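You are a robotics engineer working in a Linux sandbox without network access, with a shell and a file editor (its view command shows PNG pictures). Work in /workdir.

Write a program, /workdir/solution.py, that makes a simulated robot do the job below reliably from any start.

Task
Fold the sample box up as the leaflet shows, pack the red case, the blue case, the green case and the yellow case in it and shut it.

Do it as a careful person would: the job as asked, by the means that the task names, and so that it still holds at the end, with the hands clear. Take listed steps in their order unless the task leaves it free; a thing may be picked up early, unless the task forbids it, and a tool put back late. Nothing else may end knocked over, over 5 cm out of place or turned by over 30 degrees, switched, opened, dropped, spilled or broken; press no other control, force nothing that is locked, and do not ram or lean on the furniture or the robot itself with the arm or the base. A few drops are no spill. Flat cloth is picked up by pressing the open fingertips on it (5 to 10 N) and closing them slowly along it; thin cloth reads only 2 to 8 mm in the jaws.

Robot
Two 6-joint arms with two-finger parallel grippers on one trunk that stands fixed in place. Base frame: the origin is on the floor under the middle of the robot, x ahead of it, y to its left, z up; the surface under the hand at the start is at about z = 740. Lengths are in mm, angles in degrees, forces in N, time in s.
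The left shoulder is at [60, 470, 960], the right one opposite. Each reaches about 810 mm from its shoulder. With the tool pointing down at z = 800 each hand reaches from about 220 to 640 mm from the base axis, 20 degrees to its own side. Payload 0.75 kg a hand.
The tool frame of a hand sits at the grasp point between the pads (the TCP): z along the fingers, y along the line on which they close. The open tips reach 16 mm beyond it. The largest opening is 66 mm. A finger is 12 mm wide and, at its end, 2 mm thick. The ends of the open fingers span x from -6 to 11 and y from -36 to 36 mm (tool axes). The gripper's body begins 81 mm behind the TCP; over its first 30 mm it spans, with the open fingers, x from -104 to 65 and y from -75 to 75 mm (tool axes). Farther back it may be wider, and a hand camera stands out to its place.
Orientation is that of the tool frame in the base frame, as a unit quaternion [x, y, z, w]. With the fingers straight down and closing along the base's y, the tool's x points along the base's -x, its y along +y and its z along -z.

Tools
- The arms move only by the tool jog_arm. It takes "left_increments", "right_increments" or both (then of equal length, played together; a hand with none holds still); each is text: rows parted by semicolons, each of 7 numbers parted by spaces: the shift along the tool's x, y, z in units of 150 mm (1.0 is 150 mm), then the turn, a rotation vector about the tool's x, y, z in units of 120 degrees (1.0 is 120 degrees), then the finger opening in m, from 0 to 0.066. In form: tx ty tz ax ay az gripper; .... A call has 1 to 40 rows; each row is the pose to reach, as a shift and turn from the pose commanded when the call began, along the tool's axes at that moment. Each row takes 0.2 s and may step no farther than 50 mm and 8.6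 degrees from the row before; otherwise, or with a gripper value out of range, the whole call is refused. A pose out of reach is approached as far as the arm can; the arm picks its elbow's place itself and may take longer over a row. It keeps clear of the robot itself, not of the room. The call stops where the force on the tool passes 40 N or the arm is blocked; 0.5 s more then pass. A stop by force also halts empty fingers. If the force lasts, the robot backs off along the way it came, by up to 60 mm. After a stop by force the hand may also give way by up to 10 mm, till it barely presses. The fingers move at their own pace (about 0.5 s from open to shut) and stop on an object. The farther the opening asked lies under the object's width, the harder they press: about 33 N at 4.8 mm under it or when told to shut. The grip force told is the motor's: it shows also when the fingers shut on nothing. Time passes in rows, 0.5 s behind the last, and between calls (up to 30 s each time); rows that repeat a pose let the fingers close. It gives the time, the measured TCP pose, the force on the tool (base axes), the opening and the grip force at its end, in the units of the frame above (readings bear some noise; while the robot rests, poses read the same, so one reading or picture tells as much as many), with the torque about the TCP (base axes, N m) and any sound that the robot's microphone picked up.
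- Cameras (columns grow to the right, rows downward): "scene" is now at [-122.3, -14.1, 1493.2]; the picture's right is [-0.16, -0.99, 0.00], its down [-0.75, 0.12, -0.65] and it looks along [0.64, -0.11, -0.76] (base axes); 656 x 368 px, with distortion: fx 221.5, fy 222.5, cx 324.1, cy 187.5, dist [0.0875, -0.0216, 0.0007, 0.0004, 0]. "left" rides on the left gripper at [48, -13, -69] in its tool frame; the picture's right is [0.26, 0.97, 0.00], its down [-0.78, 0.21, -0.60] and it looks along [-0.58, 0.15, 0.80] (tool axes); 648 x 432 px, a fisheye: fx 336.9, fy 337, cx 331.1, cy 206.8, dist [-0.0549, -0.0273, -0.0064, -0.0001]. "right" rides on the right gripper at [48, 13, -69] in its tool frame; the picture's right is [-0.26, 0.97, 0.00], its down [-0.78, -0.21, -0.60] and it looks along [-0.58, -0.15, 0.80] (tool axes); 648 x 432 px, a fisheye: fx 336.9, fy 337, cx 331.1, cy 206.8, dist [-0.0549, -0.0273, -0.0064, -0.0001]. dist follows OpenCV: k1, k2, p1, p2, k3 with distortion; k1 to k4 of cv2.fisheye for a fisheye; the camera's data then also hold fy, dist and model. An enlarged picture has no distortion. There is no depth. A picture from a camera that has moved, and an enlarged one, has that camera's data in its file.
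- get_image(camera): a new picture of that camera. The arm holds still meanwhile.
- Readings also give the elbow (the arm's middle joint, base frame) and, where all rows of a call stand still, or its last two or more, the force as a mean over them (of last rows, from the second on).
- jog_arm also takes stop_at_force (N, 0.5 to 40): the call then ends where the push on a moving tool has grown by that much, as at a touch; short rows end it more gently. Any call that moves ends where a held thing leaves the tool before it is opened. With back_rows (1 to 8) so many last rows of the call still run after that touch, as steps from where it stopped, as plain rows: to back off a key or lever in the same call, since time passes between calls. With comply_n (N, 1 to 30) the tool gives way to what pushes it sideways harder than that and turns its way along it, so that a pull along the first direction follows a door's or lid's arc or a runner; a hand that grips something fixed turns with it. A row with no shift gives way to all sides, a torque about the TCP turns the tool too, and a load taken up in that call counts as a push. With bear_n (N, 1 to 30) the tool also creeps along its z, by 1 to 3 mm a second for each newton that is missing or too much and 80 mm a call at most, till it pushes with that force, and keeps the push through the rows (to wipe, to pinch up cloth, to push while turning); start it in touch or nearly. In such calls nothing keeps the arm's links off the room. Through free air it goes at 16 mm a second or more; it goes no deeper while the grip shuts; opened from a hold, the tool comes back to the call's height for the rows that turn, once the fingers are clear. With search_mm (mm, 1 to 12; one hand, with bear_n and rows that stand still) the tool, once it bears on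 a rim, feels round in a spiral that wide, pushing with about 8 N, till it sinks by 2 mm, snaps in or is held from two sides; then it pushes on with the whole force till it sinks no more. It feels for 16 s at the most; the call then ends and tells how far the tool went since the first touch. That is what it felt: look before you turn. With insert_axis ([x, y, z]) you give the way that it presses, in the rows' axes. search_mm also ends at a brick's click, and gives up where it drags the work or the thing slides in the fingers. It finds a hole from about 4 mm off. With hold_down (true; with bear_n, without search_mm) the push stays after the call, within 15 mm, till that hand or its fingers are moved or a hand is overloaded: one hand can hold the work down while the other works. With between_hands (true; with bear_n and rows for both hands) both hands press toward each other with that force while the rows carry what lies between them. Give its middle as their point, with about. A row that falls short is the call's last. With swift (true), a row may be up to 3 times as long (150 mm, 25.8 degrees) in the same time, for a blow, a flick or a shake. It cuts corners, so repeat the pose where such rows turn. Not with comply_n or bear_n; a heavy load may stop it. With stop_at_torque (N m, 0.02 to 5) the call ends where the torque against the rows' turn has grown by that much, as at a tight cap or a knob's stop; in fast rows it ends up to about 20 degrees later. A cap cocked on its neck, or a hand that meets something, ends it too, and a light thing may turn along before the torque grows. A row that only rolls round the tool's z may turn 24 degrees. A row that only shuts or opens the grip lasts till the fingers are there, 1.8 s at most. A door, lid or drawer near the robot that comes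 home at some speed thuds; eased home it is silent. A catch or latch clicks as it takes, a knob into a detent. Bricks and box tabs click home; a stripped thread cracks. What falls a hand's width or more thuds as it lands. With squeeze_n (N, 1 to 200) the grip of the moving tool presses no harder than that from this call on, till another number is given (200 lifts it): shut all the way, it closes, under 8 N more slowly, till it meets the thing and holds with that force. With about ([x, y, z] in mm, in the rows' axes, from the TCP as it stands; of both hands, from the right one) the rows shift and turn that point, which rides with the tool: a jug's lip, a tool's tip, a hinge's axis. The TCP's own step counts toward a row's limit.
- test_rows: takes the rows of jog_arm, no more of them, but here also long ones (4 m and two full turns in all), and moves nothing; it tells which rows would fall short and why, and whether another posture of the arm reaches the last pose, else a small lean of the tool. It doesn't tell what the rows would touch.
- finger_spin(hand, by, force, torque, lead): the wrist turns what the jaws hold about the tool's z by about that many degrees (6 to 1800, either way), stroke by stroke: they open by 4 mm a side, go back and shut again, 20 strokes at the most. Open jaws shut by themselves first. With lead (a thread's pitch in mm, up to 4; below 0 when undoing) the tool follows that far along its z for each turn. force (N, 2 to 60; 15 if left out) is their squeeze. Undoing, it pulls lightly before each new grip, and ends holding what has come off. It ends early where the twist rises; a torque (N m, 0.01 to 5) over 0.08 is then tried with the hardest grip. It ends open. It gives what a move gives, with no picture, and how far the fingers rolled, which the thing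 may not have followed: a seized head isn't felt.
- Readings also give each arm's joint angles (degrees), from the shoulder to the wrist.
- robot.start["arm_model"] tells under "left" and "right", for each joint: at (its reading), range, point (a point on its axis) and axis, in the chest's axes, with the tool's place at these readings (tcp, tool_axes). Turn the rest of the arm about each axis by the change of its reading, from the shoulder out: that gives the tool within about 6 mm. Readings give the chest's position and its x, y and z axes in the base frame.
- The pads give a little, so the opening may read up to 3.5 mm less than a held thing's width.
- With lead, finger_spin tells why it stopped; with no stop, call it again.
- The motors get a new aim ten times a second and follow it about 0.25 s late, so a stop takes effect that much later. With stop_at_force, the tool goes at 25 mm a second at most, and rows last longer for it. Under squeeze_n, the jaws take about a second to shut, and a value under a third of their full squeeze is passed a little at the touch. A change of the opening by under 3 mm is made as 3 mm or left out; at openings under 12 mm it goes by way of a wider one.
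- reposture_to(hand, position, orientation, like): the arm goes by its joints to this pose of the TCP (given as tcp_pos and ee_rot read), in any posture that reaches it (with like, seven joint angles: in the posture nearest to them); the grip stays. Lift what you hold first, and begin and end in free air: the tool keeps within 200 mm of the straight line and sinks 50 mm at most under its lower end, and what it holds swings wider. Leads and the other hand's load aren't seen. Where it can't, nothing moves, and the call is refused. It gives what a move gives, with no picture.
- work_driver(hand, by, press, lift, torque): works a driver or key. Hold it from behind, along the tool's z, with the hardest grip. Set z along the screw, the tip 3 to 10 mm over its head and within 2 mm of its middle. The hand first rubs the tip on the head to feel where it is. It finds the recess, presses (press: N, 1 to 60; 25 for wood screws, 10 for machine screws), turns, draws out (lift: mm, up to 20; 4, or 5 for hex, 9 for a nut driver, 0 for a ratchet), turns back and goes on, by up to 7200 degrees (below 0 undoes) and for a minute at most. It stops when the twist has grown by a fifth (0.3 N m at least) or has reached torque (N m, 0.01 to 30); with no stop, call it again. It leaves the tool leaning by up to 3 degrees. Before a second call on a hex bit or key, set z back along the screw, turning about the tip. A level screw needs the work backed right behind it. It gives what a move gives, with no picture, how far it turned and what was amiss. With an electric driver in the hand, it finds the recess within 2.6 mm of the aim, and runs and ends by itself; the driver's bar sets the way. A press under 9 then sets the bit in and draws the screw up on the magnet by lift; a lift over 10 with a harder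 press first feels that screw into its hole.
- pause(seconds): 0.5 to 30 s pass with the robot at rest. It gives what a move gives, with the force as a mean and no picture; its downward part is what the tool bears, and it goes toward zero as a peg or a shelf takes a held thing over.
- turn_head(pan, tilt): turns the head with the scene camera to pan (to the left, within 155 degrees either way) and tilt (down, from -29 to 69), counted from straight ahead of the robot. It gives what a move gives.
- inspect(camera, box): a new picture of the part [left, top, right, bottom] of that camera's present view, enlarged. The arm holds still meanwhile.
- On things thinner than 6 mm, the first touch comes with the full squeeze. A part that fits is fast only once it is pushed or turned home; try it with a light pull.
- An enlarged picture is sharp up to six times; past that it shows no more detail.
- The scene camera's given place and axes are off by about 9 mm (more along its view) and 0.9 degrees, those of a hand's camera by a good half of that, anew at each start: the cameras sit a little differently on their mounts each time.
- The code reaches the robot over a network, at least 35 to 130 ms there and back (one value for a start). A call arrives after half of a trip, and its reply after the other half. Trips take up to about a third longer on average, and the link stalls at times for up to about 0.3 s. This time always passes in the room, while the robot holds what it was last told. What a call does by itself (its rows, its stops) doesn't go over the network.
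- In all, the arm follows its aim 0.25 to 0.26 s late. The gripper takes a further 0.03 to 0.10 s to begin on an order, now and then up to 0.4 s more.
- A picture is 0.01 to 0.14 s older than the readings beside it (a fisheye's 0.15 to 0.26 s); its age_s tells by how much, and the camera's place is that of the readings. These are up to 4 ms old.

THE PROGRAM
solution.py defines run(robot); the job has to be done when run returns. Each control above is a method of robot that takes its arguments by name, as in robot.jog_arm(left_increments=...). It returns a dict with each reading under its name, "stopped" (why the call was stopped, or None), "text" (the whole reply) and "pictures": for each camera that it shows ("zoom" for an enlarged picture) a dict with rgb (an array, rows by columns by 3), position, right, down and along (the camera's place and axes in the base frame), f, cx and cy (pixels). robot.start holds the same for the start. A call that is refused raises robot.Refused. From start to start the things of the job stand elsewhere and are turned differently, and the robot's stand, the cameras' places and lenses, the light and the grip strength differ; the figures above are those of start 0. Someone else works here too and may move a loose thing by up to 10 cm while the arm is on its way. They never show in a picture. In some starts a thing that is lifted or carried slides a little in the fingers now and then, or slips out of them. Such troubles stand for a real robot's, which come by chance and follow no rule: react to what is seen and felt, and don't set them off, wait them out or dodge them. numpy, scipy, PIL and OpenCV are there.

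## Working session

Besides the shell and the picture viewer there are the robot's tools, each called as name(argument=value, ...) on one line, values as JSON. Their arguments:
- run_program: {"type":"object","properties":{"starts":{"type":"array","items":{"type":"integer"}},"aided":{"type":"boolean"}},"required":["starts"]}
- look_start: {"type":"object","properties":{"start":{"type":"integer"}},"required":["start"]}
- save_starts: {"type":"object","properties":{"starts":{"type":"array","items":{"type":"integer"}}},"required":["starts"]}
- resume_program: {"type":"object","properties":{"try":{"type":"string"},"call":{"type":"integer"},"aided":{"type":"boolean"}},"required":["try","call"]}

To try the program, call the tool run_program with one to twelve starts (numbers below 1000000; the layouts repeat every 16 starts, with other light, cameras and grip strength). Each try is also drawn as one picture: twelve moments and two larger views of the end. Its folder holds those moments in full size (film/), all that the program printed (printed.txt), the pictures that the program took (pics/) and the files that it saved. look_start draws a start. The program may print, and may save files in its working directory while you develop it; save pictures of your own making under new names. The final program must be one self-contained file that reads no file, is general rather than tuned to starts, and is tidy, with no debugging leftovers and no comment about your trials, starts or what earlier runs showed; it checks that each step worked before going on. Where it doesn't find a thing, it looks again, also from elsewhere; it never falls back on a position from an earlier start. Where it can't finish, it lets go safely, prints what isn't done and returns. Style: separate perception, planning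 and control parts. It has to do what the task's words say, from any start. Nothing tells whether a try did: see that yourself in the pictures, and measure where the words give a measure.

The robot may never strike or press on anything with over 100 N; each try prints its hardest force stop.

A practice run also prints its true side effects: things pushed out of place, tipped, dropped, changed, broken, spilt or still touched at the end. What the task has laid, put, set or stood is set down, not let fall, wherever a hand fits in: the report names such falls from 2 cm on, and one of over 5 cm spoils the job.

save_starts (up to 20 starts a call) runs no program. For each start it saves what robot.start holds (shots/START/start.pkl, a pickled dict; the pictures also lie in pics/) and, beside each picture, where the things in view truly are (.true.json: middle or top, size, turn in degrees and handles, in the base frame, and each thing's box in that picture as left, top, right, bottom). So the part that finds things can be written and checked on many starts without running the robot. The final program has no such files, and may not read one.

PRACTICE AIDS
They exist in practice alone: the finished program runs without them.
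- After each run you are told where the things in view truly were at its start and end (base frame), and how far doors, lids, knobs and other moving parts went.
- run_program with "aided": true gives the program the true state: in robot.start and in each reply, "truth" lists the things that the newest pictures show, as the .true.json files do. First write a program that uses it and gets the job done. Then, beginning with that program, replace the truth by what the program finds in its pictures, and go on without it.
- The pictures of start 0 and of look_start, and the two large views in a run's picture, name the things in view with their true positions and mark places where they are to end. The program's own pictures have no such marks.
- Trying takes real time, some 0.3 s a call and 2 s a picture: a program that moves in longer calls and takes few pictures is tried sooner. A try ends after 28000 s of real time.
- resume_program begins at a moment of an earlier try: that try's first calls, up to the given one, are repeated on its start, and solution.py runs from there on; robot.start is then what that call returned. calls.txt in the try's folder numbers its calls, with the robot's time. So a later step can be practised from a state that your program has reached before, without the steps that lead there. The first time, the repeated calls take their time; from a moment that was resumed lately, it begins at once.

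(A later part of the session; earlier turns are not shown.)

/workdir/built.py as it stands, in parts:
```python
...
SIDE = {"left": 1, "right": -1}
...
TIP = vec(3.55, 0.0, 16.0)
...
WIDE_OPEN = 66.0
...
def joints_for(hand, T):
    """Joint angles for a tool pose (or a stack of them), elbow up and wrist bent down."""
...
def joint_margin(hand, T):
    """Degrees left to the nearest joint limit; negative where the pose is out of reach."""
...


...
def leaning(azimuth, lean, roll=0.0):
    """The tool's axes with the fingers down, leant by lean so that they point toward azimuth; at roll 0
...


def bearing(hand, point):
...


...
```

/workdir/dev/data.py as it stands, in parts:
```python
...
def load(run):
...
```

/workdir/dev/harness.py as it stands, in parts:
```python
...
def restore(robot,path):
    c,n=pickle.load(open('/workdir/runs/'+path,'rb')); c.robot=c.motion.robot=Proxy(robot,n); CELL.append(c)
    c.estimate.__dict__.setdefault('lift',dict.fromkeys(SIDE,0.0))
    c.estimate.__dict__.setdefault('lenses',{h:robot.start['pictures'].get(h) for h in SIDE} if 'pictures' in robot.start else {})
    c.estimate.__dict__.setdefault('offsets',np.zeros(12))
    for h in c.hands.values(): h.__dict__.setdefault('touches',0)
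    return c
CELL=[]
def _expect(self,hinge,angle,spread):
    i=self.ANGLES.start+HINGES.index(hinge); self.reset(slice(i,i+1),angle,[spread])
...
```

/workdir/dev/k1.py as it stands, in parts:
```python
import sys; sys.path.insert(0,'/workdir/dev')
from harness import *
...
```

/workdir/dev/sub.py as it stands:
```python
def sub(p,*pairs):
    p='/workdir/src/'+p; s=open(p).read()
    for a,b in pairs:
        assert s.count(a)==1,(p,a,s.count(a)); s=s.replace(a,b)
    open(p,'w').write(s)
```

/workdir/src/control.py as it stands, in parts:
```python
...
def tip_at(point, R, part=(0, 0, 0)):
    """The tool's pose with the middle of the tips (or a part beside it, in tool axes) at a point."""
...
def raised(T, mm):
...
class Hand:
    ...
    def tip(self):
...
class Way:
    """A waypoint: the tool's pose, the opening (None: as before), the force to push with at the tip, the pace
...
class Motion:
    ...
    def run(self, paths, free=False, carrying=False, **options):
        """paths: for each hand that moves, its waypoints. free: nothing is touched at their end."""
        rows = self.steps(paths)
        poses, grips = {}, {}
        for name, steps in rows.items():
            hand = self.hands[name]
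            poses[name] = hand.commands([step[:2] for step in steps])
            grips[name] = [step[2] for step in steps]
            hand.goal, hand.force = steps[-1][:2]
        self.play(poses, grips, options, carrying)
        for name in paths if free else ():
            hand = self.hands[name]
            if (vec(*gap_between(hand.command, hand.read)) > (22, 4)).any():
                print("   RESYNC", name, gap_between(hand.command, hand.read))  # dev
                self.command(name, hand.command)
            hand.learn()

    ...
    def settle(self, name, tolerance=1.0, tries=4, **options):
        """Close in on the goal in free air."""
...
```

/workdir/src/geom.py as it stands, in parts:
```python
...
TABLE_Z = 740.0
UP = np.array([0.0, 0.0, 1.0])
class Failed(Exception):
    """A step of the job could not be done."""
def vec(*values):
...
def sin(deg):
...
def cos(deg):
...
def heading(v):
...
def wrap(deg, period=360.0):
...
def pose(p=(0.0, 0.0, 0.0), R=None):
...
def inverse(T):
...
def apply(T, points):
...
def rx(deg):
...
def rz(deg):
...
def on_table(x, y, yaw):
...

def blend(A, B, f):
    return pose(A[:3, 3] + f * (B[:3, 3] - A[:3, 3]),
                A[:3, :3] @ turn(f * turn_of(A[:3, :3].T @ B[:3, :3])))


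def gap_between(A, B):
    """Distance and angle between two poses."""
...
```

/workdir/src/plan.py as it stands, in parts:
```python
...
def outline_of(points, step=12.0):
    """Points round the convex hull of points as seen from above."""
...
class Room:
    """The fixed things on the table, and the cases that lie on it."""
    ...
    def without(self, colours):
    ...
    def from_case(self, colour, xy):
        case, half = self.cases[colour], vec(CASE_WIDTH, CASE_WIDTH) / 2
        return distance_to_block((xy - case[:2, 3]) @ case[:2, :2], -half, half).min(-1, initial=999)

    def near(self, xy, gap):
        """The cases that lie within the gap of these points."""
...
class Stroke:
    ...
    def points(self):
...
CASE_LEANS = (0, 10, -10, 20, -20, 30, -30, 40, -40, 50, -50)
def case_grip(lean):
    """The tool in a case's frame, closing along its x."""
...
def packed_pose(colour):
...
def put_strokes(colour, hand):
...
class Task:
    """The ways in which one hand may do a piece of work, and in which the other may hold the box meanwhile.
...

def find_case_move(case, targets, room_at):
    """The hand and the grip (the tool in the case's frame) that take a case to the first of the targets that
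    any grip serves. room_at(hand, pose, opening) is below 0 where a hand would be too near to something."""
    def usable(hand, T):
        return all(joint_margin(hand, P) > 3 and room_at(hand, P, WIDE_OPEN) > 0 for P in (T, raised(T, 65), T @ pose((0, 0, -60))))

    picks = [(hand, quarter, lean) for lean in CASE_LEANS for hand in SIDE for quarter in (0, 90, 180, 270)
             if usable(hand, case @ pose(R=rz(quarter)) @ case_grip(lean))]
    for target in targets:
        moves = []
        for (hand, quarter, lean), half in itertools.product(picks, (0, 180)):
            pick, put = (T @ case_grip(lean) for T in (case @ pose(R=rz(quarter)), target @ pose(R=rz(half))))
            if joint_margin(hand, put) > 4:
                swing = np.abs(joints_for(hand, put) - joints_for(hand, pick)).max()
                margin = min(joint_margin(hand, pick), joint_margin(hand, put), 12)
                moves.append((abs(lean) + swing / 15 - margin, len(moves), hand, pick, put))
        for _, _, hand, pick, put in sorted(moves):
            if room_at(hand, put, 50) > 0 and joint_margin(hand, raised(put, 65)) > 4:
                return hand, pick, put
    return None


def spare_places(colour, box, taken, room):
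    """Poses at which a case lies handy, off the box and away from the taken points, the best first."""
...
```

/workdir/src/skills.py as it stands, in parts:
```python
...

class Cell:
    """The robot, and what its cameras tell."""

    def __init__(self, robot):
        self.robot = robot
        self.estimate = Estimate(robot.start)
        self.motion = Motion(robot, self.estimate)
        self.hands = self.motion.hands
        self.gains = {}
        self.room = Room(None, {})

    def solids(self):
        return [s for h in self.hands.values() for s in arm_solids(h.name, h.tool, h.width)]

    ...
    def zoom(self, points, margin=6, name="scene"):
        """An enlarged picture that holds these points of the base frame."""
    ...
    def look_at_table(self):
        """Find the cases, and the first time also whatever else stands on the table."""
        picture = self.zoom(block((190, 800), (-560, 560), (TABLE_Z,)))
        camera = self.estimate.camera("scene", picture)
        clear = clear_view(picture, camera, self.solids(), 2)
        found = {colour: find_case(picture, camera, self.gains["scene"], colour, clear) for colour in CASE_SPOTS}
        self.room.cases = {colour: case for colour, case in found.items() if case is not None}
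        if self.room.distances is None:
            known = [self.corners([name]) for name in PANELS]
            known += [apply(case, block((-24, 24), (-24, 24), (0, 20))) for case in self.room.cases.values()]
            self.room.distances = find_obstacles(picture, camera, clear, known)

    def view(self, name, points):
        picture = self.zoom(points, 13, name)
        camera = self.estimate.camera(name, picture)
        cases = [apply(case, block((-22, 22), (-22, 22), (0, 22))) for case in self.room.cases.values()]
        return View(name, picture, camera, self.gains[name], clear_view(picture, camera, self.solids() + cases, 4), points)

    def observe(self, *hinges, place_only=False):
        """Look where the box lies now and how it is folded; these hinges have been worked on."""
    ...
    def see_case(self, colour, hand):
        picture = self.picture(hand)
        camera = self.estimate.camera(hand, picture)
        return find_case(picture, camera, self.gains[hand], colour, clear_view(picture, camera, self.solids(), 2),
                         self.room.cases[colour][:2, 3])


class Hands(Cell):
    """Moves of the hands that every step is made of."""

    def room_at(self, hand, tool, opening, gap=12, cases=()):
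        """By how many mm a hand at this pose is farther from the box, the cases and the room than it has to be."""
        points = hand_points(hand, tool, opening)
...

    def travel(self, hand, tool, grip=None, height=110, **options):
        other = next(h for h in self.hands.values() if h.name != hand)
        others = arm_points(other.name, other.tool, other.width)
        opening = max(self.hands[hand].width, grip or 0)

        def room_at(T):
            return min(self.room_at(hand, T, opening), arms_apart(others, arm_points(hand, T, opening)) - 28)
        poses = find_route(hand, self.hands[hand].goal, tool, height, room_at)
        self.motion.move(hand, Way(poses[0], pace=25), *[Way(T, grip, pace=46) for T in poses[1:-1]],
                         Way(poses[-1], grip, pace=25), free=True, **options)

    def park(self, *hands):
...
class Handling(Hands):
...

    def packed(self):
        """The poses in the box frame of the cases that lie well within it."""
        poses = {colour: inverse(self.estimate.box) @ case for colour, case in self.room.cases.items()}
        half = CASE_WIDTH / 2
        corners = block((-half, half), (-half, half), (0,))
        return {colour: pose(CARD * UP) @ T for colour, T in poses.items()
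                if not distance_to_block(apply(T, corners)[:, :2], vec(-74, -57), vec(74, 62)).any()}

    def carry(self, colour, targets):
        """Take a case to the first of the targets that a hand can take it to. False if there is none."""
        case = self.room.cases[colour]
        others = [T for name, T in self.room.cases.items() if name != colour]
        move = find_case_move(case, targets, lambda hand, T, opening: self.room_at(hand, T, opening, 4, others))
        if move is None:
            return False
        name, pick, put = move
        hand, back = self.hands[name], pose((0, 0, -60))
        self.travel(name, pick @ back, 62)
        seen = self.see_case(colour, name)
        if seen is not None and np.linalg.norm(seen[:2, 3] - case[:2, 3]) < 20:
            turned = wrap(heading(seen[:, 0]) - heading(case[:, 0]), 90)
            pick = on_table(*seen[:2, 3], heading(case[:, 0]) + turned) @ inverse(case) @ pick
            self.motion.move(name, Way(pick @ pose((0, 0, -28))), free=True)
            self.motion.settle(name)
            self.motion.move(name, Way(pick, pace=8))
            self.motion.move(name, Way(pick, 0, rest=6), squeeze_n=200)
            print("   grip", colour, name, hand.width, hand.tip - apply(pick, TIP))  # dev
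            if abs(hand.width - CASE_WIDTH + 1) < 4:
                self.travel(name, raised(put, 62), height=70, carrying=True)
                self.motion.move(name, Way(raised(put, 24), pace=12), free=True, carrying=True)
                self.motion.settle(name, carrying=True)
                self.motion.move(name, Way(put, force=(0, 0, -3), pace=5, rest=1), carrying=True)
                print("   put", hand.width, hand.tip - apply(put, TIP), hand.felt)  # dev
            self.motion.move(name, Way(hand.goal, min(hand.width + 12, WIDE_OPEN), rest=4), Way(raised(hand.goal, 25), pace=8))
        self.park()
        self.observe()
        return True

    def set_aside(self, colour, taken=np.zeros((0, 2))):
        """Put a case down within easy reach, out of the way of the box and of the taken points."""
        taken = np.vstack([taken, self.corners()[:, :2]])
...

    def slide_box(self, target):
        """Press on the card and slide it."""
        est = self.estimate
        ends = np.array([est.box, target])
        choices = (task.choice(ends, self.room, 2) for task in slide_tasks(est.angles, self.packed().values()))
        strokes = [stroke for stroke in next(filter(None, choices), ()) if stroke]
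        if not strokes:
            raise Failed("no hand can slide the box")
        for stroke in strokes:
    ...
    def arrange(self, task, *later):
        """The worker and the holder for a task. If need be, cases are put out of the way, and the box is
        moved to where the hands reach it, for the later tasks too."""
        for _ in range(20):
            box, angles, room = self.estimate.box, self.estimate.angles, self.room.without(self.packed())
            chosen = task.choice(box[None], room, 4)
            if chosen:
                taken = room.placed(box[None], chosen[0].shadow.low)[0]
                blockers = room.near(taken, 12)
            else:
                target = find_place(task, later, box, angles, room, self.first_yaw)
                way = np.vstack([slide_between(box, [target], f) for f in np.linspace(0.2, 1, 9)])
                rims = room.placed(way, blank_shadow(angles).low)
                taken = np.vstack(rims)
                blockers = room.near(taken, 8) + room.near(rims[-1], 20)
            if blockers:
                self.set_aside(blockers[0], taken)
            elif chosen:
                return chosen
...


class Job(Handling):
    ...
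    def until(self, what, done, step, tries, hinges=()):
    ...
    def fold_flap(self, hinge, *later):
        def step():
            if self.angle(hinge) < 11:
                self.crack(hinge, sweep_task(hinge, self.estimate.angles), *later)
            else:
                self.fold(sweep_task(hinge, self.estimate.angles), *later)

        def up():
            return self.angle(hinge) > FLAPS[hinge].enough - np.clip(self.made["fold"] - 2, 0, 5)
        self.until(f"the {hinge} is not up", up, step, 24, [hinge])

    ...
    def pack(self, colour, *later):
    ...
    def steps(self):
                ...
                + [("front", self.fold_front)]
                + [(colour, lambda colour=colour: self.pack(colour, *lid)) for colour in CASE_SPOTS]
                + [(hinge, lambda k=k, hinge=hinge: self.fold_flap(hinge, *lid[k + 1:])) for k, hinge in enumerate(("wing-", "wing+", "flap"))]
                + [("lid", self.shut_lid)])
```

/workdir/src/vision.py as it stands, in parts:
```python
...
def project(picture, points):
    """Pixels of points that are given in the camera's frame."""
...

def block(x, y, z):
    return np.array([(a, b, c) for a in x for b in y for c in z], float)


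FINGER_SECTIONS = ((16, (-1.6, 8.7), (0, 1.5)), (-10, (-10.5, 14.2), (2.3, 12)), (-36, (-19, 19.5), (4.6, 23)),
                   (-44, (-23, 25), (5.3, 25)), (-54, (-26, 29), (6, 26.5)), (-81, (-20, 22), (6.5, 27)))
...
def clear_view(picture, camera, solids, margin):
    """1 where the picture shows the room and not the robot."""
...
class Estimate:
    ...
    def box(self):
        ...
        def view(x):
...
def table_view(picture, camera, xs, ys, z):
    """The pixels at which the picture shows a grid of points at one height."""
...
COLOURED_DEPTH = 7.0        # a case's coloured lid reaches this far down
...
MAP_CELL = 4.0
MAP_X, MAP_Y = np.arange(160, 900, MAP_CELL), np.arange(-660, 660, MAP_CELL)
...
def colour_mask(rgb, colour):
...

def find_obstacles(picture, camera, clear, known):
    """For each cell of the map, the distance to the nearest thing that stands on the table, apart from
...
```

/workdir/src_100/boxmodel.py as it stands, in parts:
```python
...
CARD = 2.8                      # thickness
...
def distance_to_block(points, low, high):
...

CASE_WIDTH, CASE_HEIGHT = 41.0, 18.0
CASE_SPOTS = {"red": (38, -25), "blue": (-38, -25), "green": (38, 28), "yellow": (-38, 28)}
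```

View /workdir/m1.png

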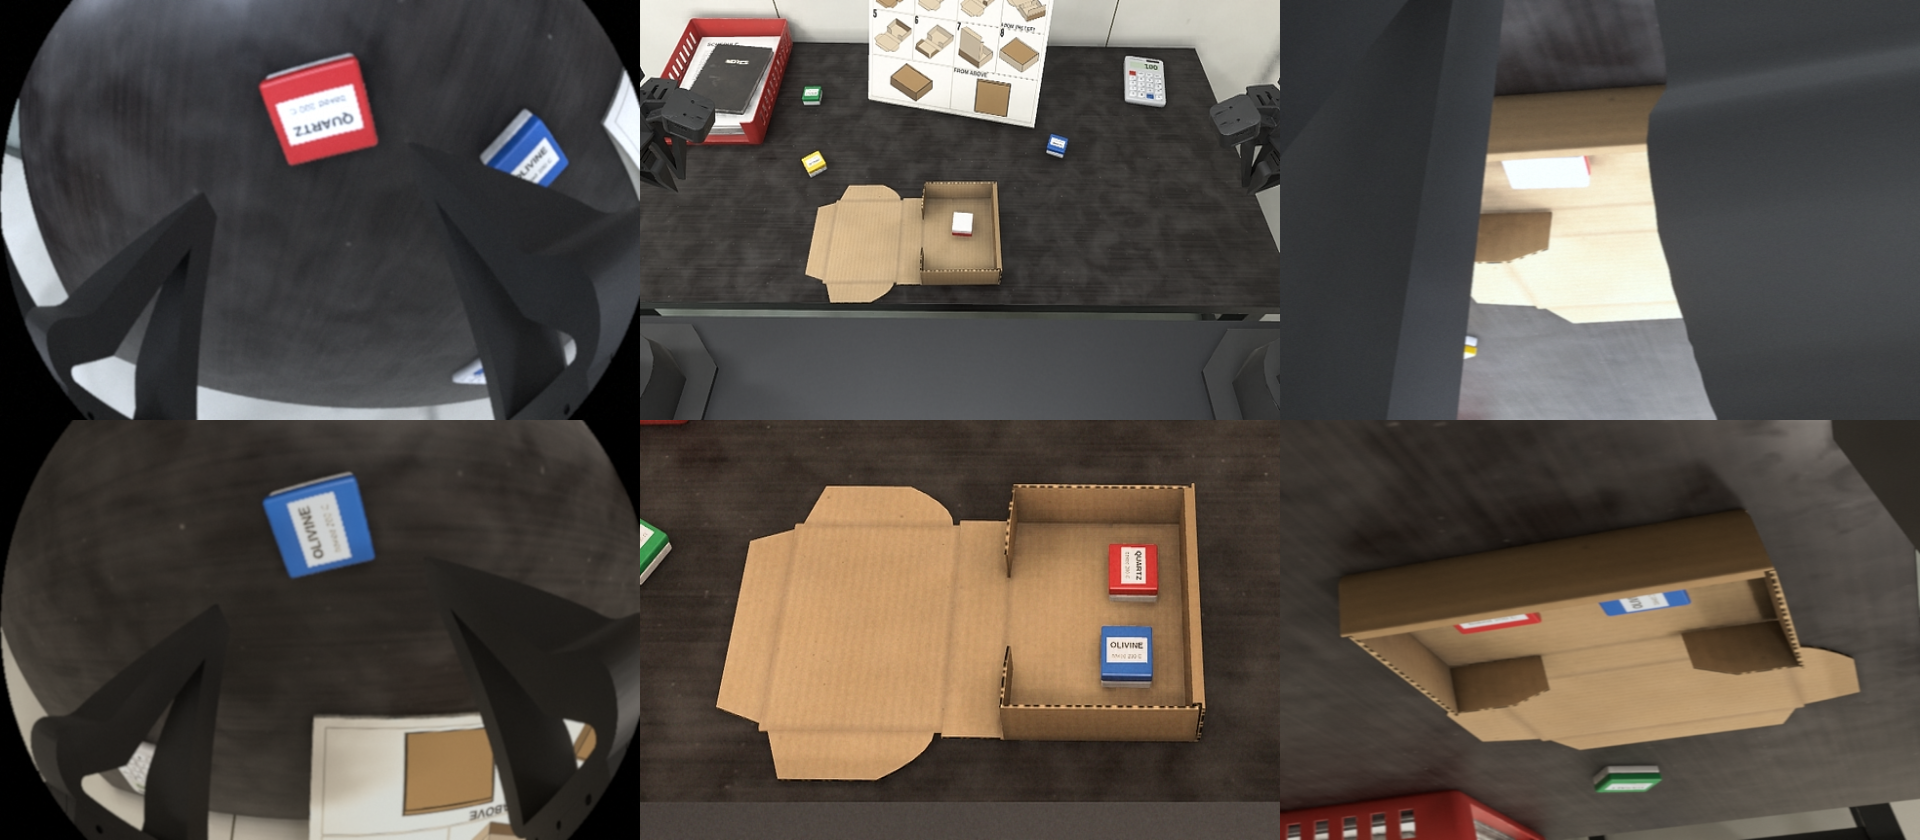

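```bash
cd /workdir; cp -r src src_117; python3 - <<'E'
import sys; sys.path.insert(0,'/workdir/dev')
from sub import sub
sub('control.py',
('''gap_between(hand.command, hand.read)) > (22, 4)).any():
                print("   RESYNC", name, gap_between(hand.command, hand.read))  # dev''','''gap_between(hand.goal, hand.tool)) > (16, 4)).any():
                print("   RESYNC", name, gap_between(hand.goal, hand.tool))  # dev'''))
sub('boxmodel.py',
('''CASE_WIDTH, CASE_HEIGHT = 41.0, 18.0
CASE_SPOTS = {"red": (38, -25), "blue": (-38, -25), "green": (38, 28), "yellow": (-38, 28)}''',
'''# A case's frame has its origin under its middle when it is upright.
CASE_WIDTH, CASE_HEIGHT = 41.0, 18.0
CASE_MIDDLE = vec(0, 0, CASE_HEIGHT / 2)
CASE_SPOTS = {"red": (38, -25), "blue": (-38, -25), "green": (38, 28), "yellow": (-38, 28)}


def case_block(low=0.0, high=CASE_HEIGHT, width=CASE_WIDTH):
    return block((-width / 2, width / 2), (-width / 2, width / 2), (low, high))


def resting_case(tilt):
    """The pose of a case that is tilted about its x and rests on z = 0, its middle over the origin."""
    height = (CASE_WIDTH * abs(sin(tilt)) + CASE_HEIGHT * abs(cos(tilt))) / 2
    return pose(height * UP, rx(tilt)) @ pose(-CASE_MIDDLE)


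def upright(case):
    return case[2, 2] > 0.99'''))
sub('vision.py',
('''def block(x, y, z):
    return np.array([(a, b, c) for a in x for b in y for c in z], float)


''',''),
('''def find_obstacles(''','''class CaseView:
    """What an enlarged picture shows of a case that may lie any way up: its coloured lid and its white base."""

    def __init__(self, picture, camera, gains, colour, clear):
        self.picture, self.camera = picture, camera
        rgb = cv2.GaussianBlur((picture["rgb"] * gains).astype("f4"), (0, 0), 0.8)
        low, high = rgb.min(2), rgb.max(2)
        self.coloured = colour_mask(rgb, colour) & (clear > 0)
        self.white = (low > 0.78 * high) & (low > 0.42 * np.percentile(high, 99.8)) & (clear > 0)
        either = self.white | self.coloured
        self.worth = (clear > 0) * np.stack([0 * low, 1.0 * either + self.white - 1, 3.0 * self.coloured + either - 2, 2.0 * either - 1])

    def locate(self, free):
        """Where on the free part of the map most of the case's colours are, and how many mm2 they cover."""
        pixels = table_view(self.picture, self.camera, MAP_X, MAP_Y, TABLE_Z + CASE_HEIGHT)
        top = cv2.remap((self.white + 3.0 * self.coloured).astype("f4"), pixels, None, cv2.INTER_LINEAR) * free
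        inner, outer = (cv2.boxFilter(top, -1, (cells, cells), normalize=False) for cells in (15, 25))
        scores = cv2.GaussianBlur(2 * inner - outer, (0, 0), 2)
        i, j = np.unravel_index(scores.argmax(), scores.shape)
        return vec(MAP_X[i], MAP_Y[j]), scores[i, j] * MAP_CELL ** 2

    def match(self, case):
        """How many mm2 of the picture a case at this pose explains."""
        T = inverse(self.camera) @ case
        eye, split = inverse(T)[:3, 3], CASE_HEIGHT - COLOURED_DEPTH
        parts = [(1, case_block(0, split, CASE_WIDTH - 1.5)), (2, case_block(split))][::1 if eye[2] > split else -1]
        parts += [(3, case_block(CASE_HEIGHT, CASE_HEIGHT, 30))] * int(eye[2] > CASE_HEIGHT)
        drawn = np.zeros(self.worth.shape[1:], np.uint8)
        for kind, solid in parts:
            corners = np.clip(project(self.picture, apply(T, solid)), -2000, 2000)
            cv2.fillConvexPoly(drawn, cv2.convexHull(np.rint(16 * corners).astype(np.int32)), kind, shift=4)
        x, y, w, h = cv2.boundingRect(drawn)
        worth = np.take_along_axis(self.worth[:, y:y + h, x:x + w], drawn[None, y:y + h, x:x + w], 0)
        return worth.sum() * (T[2, 3] / self.picture["f"]) ** 2


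def fit_case(views, near):
    """The pose of a case, any way up, that best explains these views of it; and the mm2 that it explains."""
    def case(x):
        return pose(abs(x[2]) * UP) @ on_table(*x[[0, 1, 3]]) @ resting_case(x[4])

    def score(x):
        return np.mean([view.match(case(x)) for view in views]) - 3 * abs(x[2]) - 80 * abs(sin(2 * x[4])) ** 0.5

    def climb(x, sizes, steps):
        best = score(x)
        for size in sizes:
            moved = True
            while moved:
                moved = False
                for step in (*steps, *-steps):
                    if (value := score(x + size * step)) > best:
                        best, x, moved = value, x + size * step, True
        return best, x

    steps = np.diag([1.0, 1, 1, 2.5, 3.75])
    tilts = [(tilt, yaw) for tilt in (0, 30, 60, 90, 120, 150, 180) for yaw in range(0, 360 if tilt % 180 else 90, 22)]
    fits = [climb(vec(*near, 0, yaw, tilt), (6,), steps[:2]) for tilt, yaw in tilts]
    fits = [climb(x, (8, 4, 2, 1), steps) for _, x in sorted(fits, key=lambda fit: -fit[0])[:8]]
    best, x = max(fits, key=lambda fit: fit[0])
    if abs(wrap(x[4], 90)) < 10:
        x[4] -= wrap(x[4], 90)
    print("   fit", x, best)  # dev
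    return case(x), best


def find_obstacles('''))
sub('geom.py',('''def blend(''','''def block(x, y, z):
    return np.array([(a, b, c) for a in x for b in y for c in z], float)


def blend('''))
sub('plan.py',
('''        case, half = self.cases[colour], vec(CASE_WIDTH, CASE_WIDTH) / 2
        return distance_to_block((xy - case[:2, 3]) @ case[:2, :2], -half, half).min(-1, initial=999)
''','''        case, half = self.cases[colour], vec(CASE_WIDTH, CASE_WIDTH) / 2
        local = (xy - apply(case, CASE_MIDDLE)[:2]) @ rz(heading(case[:, 0]))[:2, :2]
        return distance_to_block(local, -half, half).min(-1, initial=999)
'''),
('''def find_case_move(case, targets, room_at):
    """The hand and the grip (the tool in the case's frame) that take a case to the first of the targets that
    any grip serves. room_at(hand, pose, opening) is below 0 where a hand would be too near to something."""
    def usable(hand, T):
        return all(joint_margin(hand, P) > 3 and room_at(hand, P, WIDE_OPEN) > 0 for P in (T, raised(T, 65), T @ pose((0, 0, -60))))

    picks = [(hand, quarter, lean) for lean in CASE_LEANS for hand in SIDE for quarter in (0, 90, 180, 270)
             if usable(hand, case @ pose(R=rz(quarter)) @ case_grip(lean))]
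    for target in targets:
        moves = []
        for (hand, quarter, lean), half in itertools.product(picks, (0, 180)):
            pick, put = (T @ case_grip(lean) for T in (case @ pose(R=rz(quarter)), target @ pose(R=rz(half))))
            if joint_margin(hand, put) > 4:
                swing = np.abs(joints_for(hand, put) - joints_for(hand, pick)).max()
                margin = min(joint_margin(hand, pick), joint_margin(hand, put), 12)
                moves.append((abs(lean) + swing / 15 - margin, len(moves), hand, pick, put))
        for _, _, hand, pick, put in sorted(moves):
            if room_at(hand, put, 50) > 0 and joint_margin(hand, raised(put, 65)) > 4:
                return hand, pick, put
    return None
''','''def case_picks(case, opening, room_at):
    """The ways to take a case between two upright faces: the hand, the tool's pose, and that pose in a frame of the
    case that has its x on the line of closing. room_at(hand, pose, opening) is below 0 too near to something."""
    middle = apply(case, CASE_MIDDLE)
    frames = [case @ pose(R=rz(quarter)) for quarter in (0, 90, 180, 270)]
    for lean, hand, frame in itertools.product(CASE_LEANS, SIDE, frames):
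        pick = pose(middle - CASE_MIDDLE, rz(heading(frame[:, 0]))) @ case_grip(lean)
        if abs(frame[2, 0]) < 0.1 and all(joint_margin(hand, T) > 3 and room_at(hand, T, opening + 4) > 0
                                          for T in (pick, raised(pick, 65), pick @ pose((0, 0, -60)))):
            yield hand, pick, inverse(frame) @ pick


def lean_of(tool):
    return np.degrees(np.arccos(min(-tool[2, 2], 1)))


def find_case_move(picks, targets, room_at):
    """The hand and the poses of its tool that take a case to the first of the targets that any pick serves."""
    for target in targets if picks else ():
        middle, moves = apply(target, CASE_MIDDLE), []
        for (hand, pick, grip), half in itertools.product(picks, (0, 180)):
            put = pose(middle, rz(half)) @ pose(-middle) @ target @ grip
            if lean_of(put) < 56 and joint_margin(hand, put) > 4:
                swing = np.abs(joints_for(hand, put) - joints_for(hand, pick)).max()
                margin = min(joint_margin(hand, pick), joint_margin(hand, put), 12)
                moves.append((max(lean_of(pick), lean_of(put)) + swing / 15 - margin, len(moves), hand, pick, put))
        for _, _, hand, pick, put in sorted(moves):
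            if room_at(hand, put, 50) > 0 and joint_margin(hand, raised(put, 65)) > 4:
                return hand, pick, put
    return None


def free_spots(colour, box, room):
    """The places in the box that no other case takes up, this case's own first."""
    spots = [box @ packed_pose(name) for name in sorted(CASE_SPOTS, key=lambda name: name != colour)]
    return [spot for spot in spots if not room.without([colour]).near(outline_of(apply(spot, case_block()), 4), 2)]
'''))
sub('skills.py',
('''        self.room.cases = {colour: case for colour, case in found.items() if case is not None}
''','''        self.room.cases = {colour: case for colour, case in found.items() if case is not None} | self.tumbled
'''),
('''        self.room = Room(None, {})
''','''        self.room = Room(None, {})
        self.tumbled = {}       # the cases that were last seen not upright, or not on the table
        self.slipped = {}       # where a case has left the hand that has not been looked for since
'''),
('''known += [apply(case, block((-24, 24), (-24, 24), (0, 20))) for case in self.room.cases.values()]''',
 '''known += [apply(case, case_block(0, 20, 48)) for case in self.room.cases.values()]'''),
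('''cases = [apply(case, block((-22, 22), (-22, 22), (0, 22))) for case in self.room.cases.values()]''',
 '''cases = [apply(case, case_block(0, 22, 44)) for case in self.room.cases.values()]'''),
('''                         self.room.cases[colour][:2, 3])
''','''                         self.room.cases[colour][:2, 3])

    def case_view(self, colour, name, points):
        picture = self.zoom(points, 4, name)
        camera = self.estimate.camera(name, picture)
        others = [apply(case, case_block(0, 21, 44)) for case in self.room.without([colour]).cases.values()]
        return CaseView(picture, camera, self.gains[name], colour, clear_view(picture, camera, self.solids() + others, 1))
'''),
('''        picture = self.zoom(block((190, 800), (-560, 560), (TABLE_Z,)))
''','''        picture = self.zoom(TABLE)
'''),
('''class Cell:
''','''TABLE = block((190, 800), (-560, 560), (TABLE_Z,))


def around(xy, size):
    return block(xy[0] + vec(-size, size), xy[1] + vec(-size, size), (TABLE_Z + CASE_HEIGHT,))


class Cell:
'''),
('''    def travel(self, hand, tool, grip=None, height=110, **options):''','''    def travel(self, hand, tool, grip=None, height=110, pace=46, **options):'''),
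('''*[Way(T, grip, pace=46) for T in poses[1:-1]],''','''*[Way(T, grip, pace=pace) for T in poses[1:-1]],'''),
)
p='/workdir/src/skills.py'; s=open(p).read()
a=s.index('    def packed(self):'); b=s.index('    def slide_box(')
s=s[:a]+'''    def packed(self):
        """The poses in the box frame of the cases that lie upright and well within it."""
        poses = {colour: inverse(self.estimate.box) @ case for colour, case in self.room.cases.items() if colour not in self.tumbled}
        return {colour: pose(CARD * UP) @ T for colour, T in poses.items()
                if not distance_to_block(apply(T, case_block())[:, :2], vec(-74, -57), vec(74, 62)).any()}

    def look_down_on(self, xy):
        """Bring a hand's camera over a point of the table. Gives the hand, or None."""
        options = [(hand, tip_at((*xy, TABLE_Z + 95), leaning(bearing(hand, (*xy, 0)), lean, roll)))
                   for lean in (0, 15, 30, 45) for hand in sorted(SIDE, key=lambda h: -SIDE[h] * xy[1]) for roll in (0, 180, 90, -90)]
        for hand, tool in options:
            if joint_margin(hand, tool) > 4 and self.room_at(hand, tool, WIDE_OPEN) > 0:
                self.travel(hand, tool, WIDE_OPEN)
                return hand
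        return None

    def search_case(self, colour):
        """Find a case whichever way up it lies: with the head's camera where it slipped and on the whole table,
        then with a hand's camera from above."""
        free = self.room.distances > 8
        places = [self.slipped.pop(colour)] if colour in self.slipped else []
        places.append(self.estimate.box[:2, 3])
        sightings = [self.case_view(colour, "scene", points).locate(free) for points in [around(xy, 160) for xy in places] + [TABLE]]
        print("   sightings", sightings)  # dev
        xy, area = max(sightings, key=lambda sighting: sighting[1])
        for xy in [xy] * int(area > 150) + places + [vec(x, y) for x in (330, 560) for y in (-380, -130, 130, 380)]:
            from_head = self.case_view(colour, "scene", around(xy, 130))
            hand = self.look_down_on(xy)
            if hand:
                from_hand = self.case_view(colour, hand, around(xy, 75))
                self.park(hand)
                case, area = fit_case([from_head, from_hand], from_hand.locate(free)[0])
                if area > 600:
                    self.room.cases[colour] = self.tumbled[colour] = case
                    if upright(case) and case[2, 3] < TABLE_Z + 10:
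                        self.tumbled.pop(colour)[2, 3] = TABLE_Z
                    return
        raise Failed(f"the {colour} case is not to be seen")

    def case_move(self, colour, case, targets):
        others = self.room.without([colour]).cases.values()

        def room_at(hand, tool, opening):
            return self.room_at(hand, tool, opening, 4, others)
        for opening in (62, 50):
            move = find_case_move(list(case_picks(case, opening, room_at)), targets(), room_at)
            if move:
                return *move, opening
        return None

    def carry(self, colour, targets):
        """Take a case to the first of the targets() that a hand can take it to. False if there is none."""
        case = self.room.cases[colour]
        move = self.case_move(colour, case, targets)
        if move is None:
            return False
        name, pick, put, opening = move
        hand = self.hands[name]
        self.travel(name, pick @ pose((0, 0, -60)), opening)
        seen = case if self.tumbled.pop(colour, None) is not None else self.see_case(colour, name)
        if seen is not None and np.linalg.norm(seen[:2, 3] - case[:2, 3]) < 20:
            turned = wrap(heading(seen[:, 0]) - heading(case[:, 0]), 90)
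            pick = pose(seen[:3, 3], rz(turned)) @ pose(-case[:3, 3]) @ pick
            self.motion.move(name, Way(pick @ pose((0, 0, -28))), free=True)
            self.motion.settle(name)
            self.motion.move(name, Way(pick, pace=8))
            self.motion.move(name, Way(pick, 0, rest=6), squeeze_n=200)
            print("   grip", colour, name, hand.width, hand.tip - apply(pick, TIP), lean_of(pick), lean_of(put))  # dev
            if abs(hand.width - CASE_WIDTH + 1) < 4:
                self.set_down(colour, hand, put)
            self.motion.move(name, Way(hand.goal, min(hand.width + 12, WIDE_OPEN), rest=4), Way(hand.goal @ pose((0, 0, -28)), pace=8))
        self.park()
        self.observe()
        return True

    def set_down(self, colour, hand, put):
        try:
            self.travel(hand.name, raised(put, 62), height=70, pace=30, carrying=True)
            self.motion.move(hand.name, Way(raised(put, 24), pace=12), free=True, carrying=True)
            self.motion.settle(hand.name, carrying=True)
            self.motion.move(hand.name, Way(put, force=(0, 0, -3), pace=5, rest=1), carrying=True)
            print("   put", hand.width, hand.tip - apply(put, TIP), hand.felt)  # dev
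        except Stopped:
            self.slipped[colour] = hand.tip[:2]
            raise

    def set_aside(self, colour, taken=np.zeros((0, 2))):
        """Put a case down within easy reach, out of the way of the box and of the taken points. One that
        is not upright is turned as far toward that as one grip allows. False if no hand can take it."""
        places = spare_places(colour, self.estimate.box, np.vstack([taken, self.corners()[:, :2]]), self.room)

        def on_edge():
            edges = (place @ resting_case(90) for place in places[:12])
            return (edge for edge in edges if self.case_move(colour, edge, lambda: places))
        ways = [lambda: places, on_edge, lambda: [place @ resting_case(180) for place in places]]
        return any(self.carry(colour, targets) for targets in ways[:1 if upright(self.room.cases[colour]) else 3])

'''+s[b:]
open(p,'w').write(s)
sub('skills.py',
('''            if blockers:
                self.set_aside(blockers[0], taken)
''','''            if self.slipped:
                self.search_case(next(iter(self.slipped)))
            elif blockers:
                if not self.set_aside(blockers[0], taken):
                    raise Failed(f"no hand can take the {blockers[0]} case out of the way")
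'''),
('''        def step():
            if colour not in self.room.cases:
                raise Failed(f"the {colour} case is not to be seen")
            side = "left" if (inverse(self.estimate.box) @ self.room.cases[colour])[1, 3] > 0 else "right"
            self.arrange(Task(put_strokes(colour, side)), *later)
            if not self.carry(colour, [self.estimate.box @ packed_pose(colour)]):
                self.set_aside(colour)
        self.until(f"the {colour} case is not packed", lambda: colour in self.packed(), step, 7)
''','''        def in_place():
            case = self.packed().get(colour)
            return case is not None and colour not in self.slipped and (self.made["no grip"] or any(
                np.abs(apply(inverse(packed_pose(spot)) @ case, case_block())[:, :2]).max() < 30 for spot in CASE_SPOTS))

        def step():
            if colour in self.slipped or colour not in self.room.cases:
                self.search_case(colour)
            if in_place():
                return
            if colour not in self.tumbled:
                side = "left" if (inverse(self.estimate.box) @ self.room.cases[colour])[1, 3] > 0 else "right"
                self.arrange(Task(put_strokes(colour, side)), *later)
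            if colour in self.room.cases and not (self.carry(colour, lambda: free_spots(colour, self.estimate.box, self.room))
                                                  or self.set_aside(colour)):
                self.made["no grip"] += 1
        self.until(f"the {colour} case is not packed", in_place, step, 10)
'''),
('''                + [(colour, lambda colour=colour: self.pack(colour, *lid)) for colour in CASE_SPOTS]
''','''                + [(colour, lambda colour=colour: self.pack(colour, *lid)) for colour in CASE_SPOTS]
                + [("checking the cases", lambda: [self.pack(colour, *lid) for colour in CASE_SPOTS])]
'''))
s=open('/workdir/dev/harness.py').read()
s=s.replace("    for h in c.hands.values(): h.__dict__.setdefault('touches',0)\n","    for h in c.hands.values(): h.__dict__.setdefault('touches',0)\n    for k in ('tumbled','slipped'): c.__dict__.setdefault(k,{})\n    c.__dict__.setdefault('made',collections.Counter())\n")
open('/workdir/dev/harness.py','w').write(s)
E
python3 build.py; grep CHECK runs/117_start61/out.txt | tr '\n' ' '; cat runs/117_start61/pics/552_zoom.json | head -c 600; python3 - <<'E'
import pickle,sys
sys.path.insert(0,'/workdir/src')
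from skills import *
D=pickle.load(open('/workdir/runs/117_start61/data.pkl','rb'))
print(D[0][-1]['box'])
E
```

```text
unused: []
unknown: []
2587 lines; longest 144
CHECKPOINT survey call 31 CHECKPOINT side+ call 123 CHECKPOINT side- call 203 CHECKPOINT back_ear+ call 260 CHECKPOINT back_ear- call 288 CHECKPOINT front_ear+ call 319 CHECKPOINT front_ear- call 348 CHECKPOINT front call 460 CHECKPOINT red call 483 CHECKPOINT blue call 504 CHECKPOINT green call 530 CHECKPOINT yellow call 559 CHECKPOINT wing- call 703 CHECKPOINT wing+ call 758 CHECKPOINT flap call 812 CHECKPOINT lid call 920 CHECKPOINT end call 920 {"position": [280.7, -501.9, 1041.6], "right": [-0.9618, 0.2676, 0.0577], "down": [0.2135, 0.6012, 0.77], "along": [0.1714, 0.753, -0.6353], "f": 1194.8, "cx": 167.4, "cy": 162.9, "age_s": 0.24}{'name': 'sample box', 'centre': [396.0, -29.0, 741.0], 'size': [183.0, 153.0, 3.0], 'yaw': -9.0, 'tilt': 0, 'foot_top_z': [740.0, 743.0]}
```

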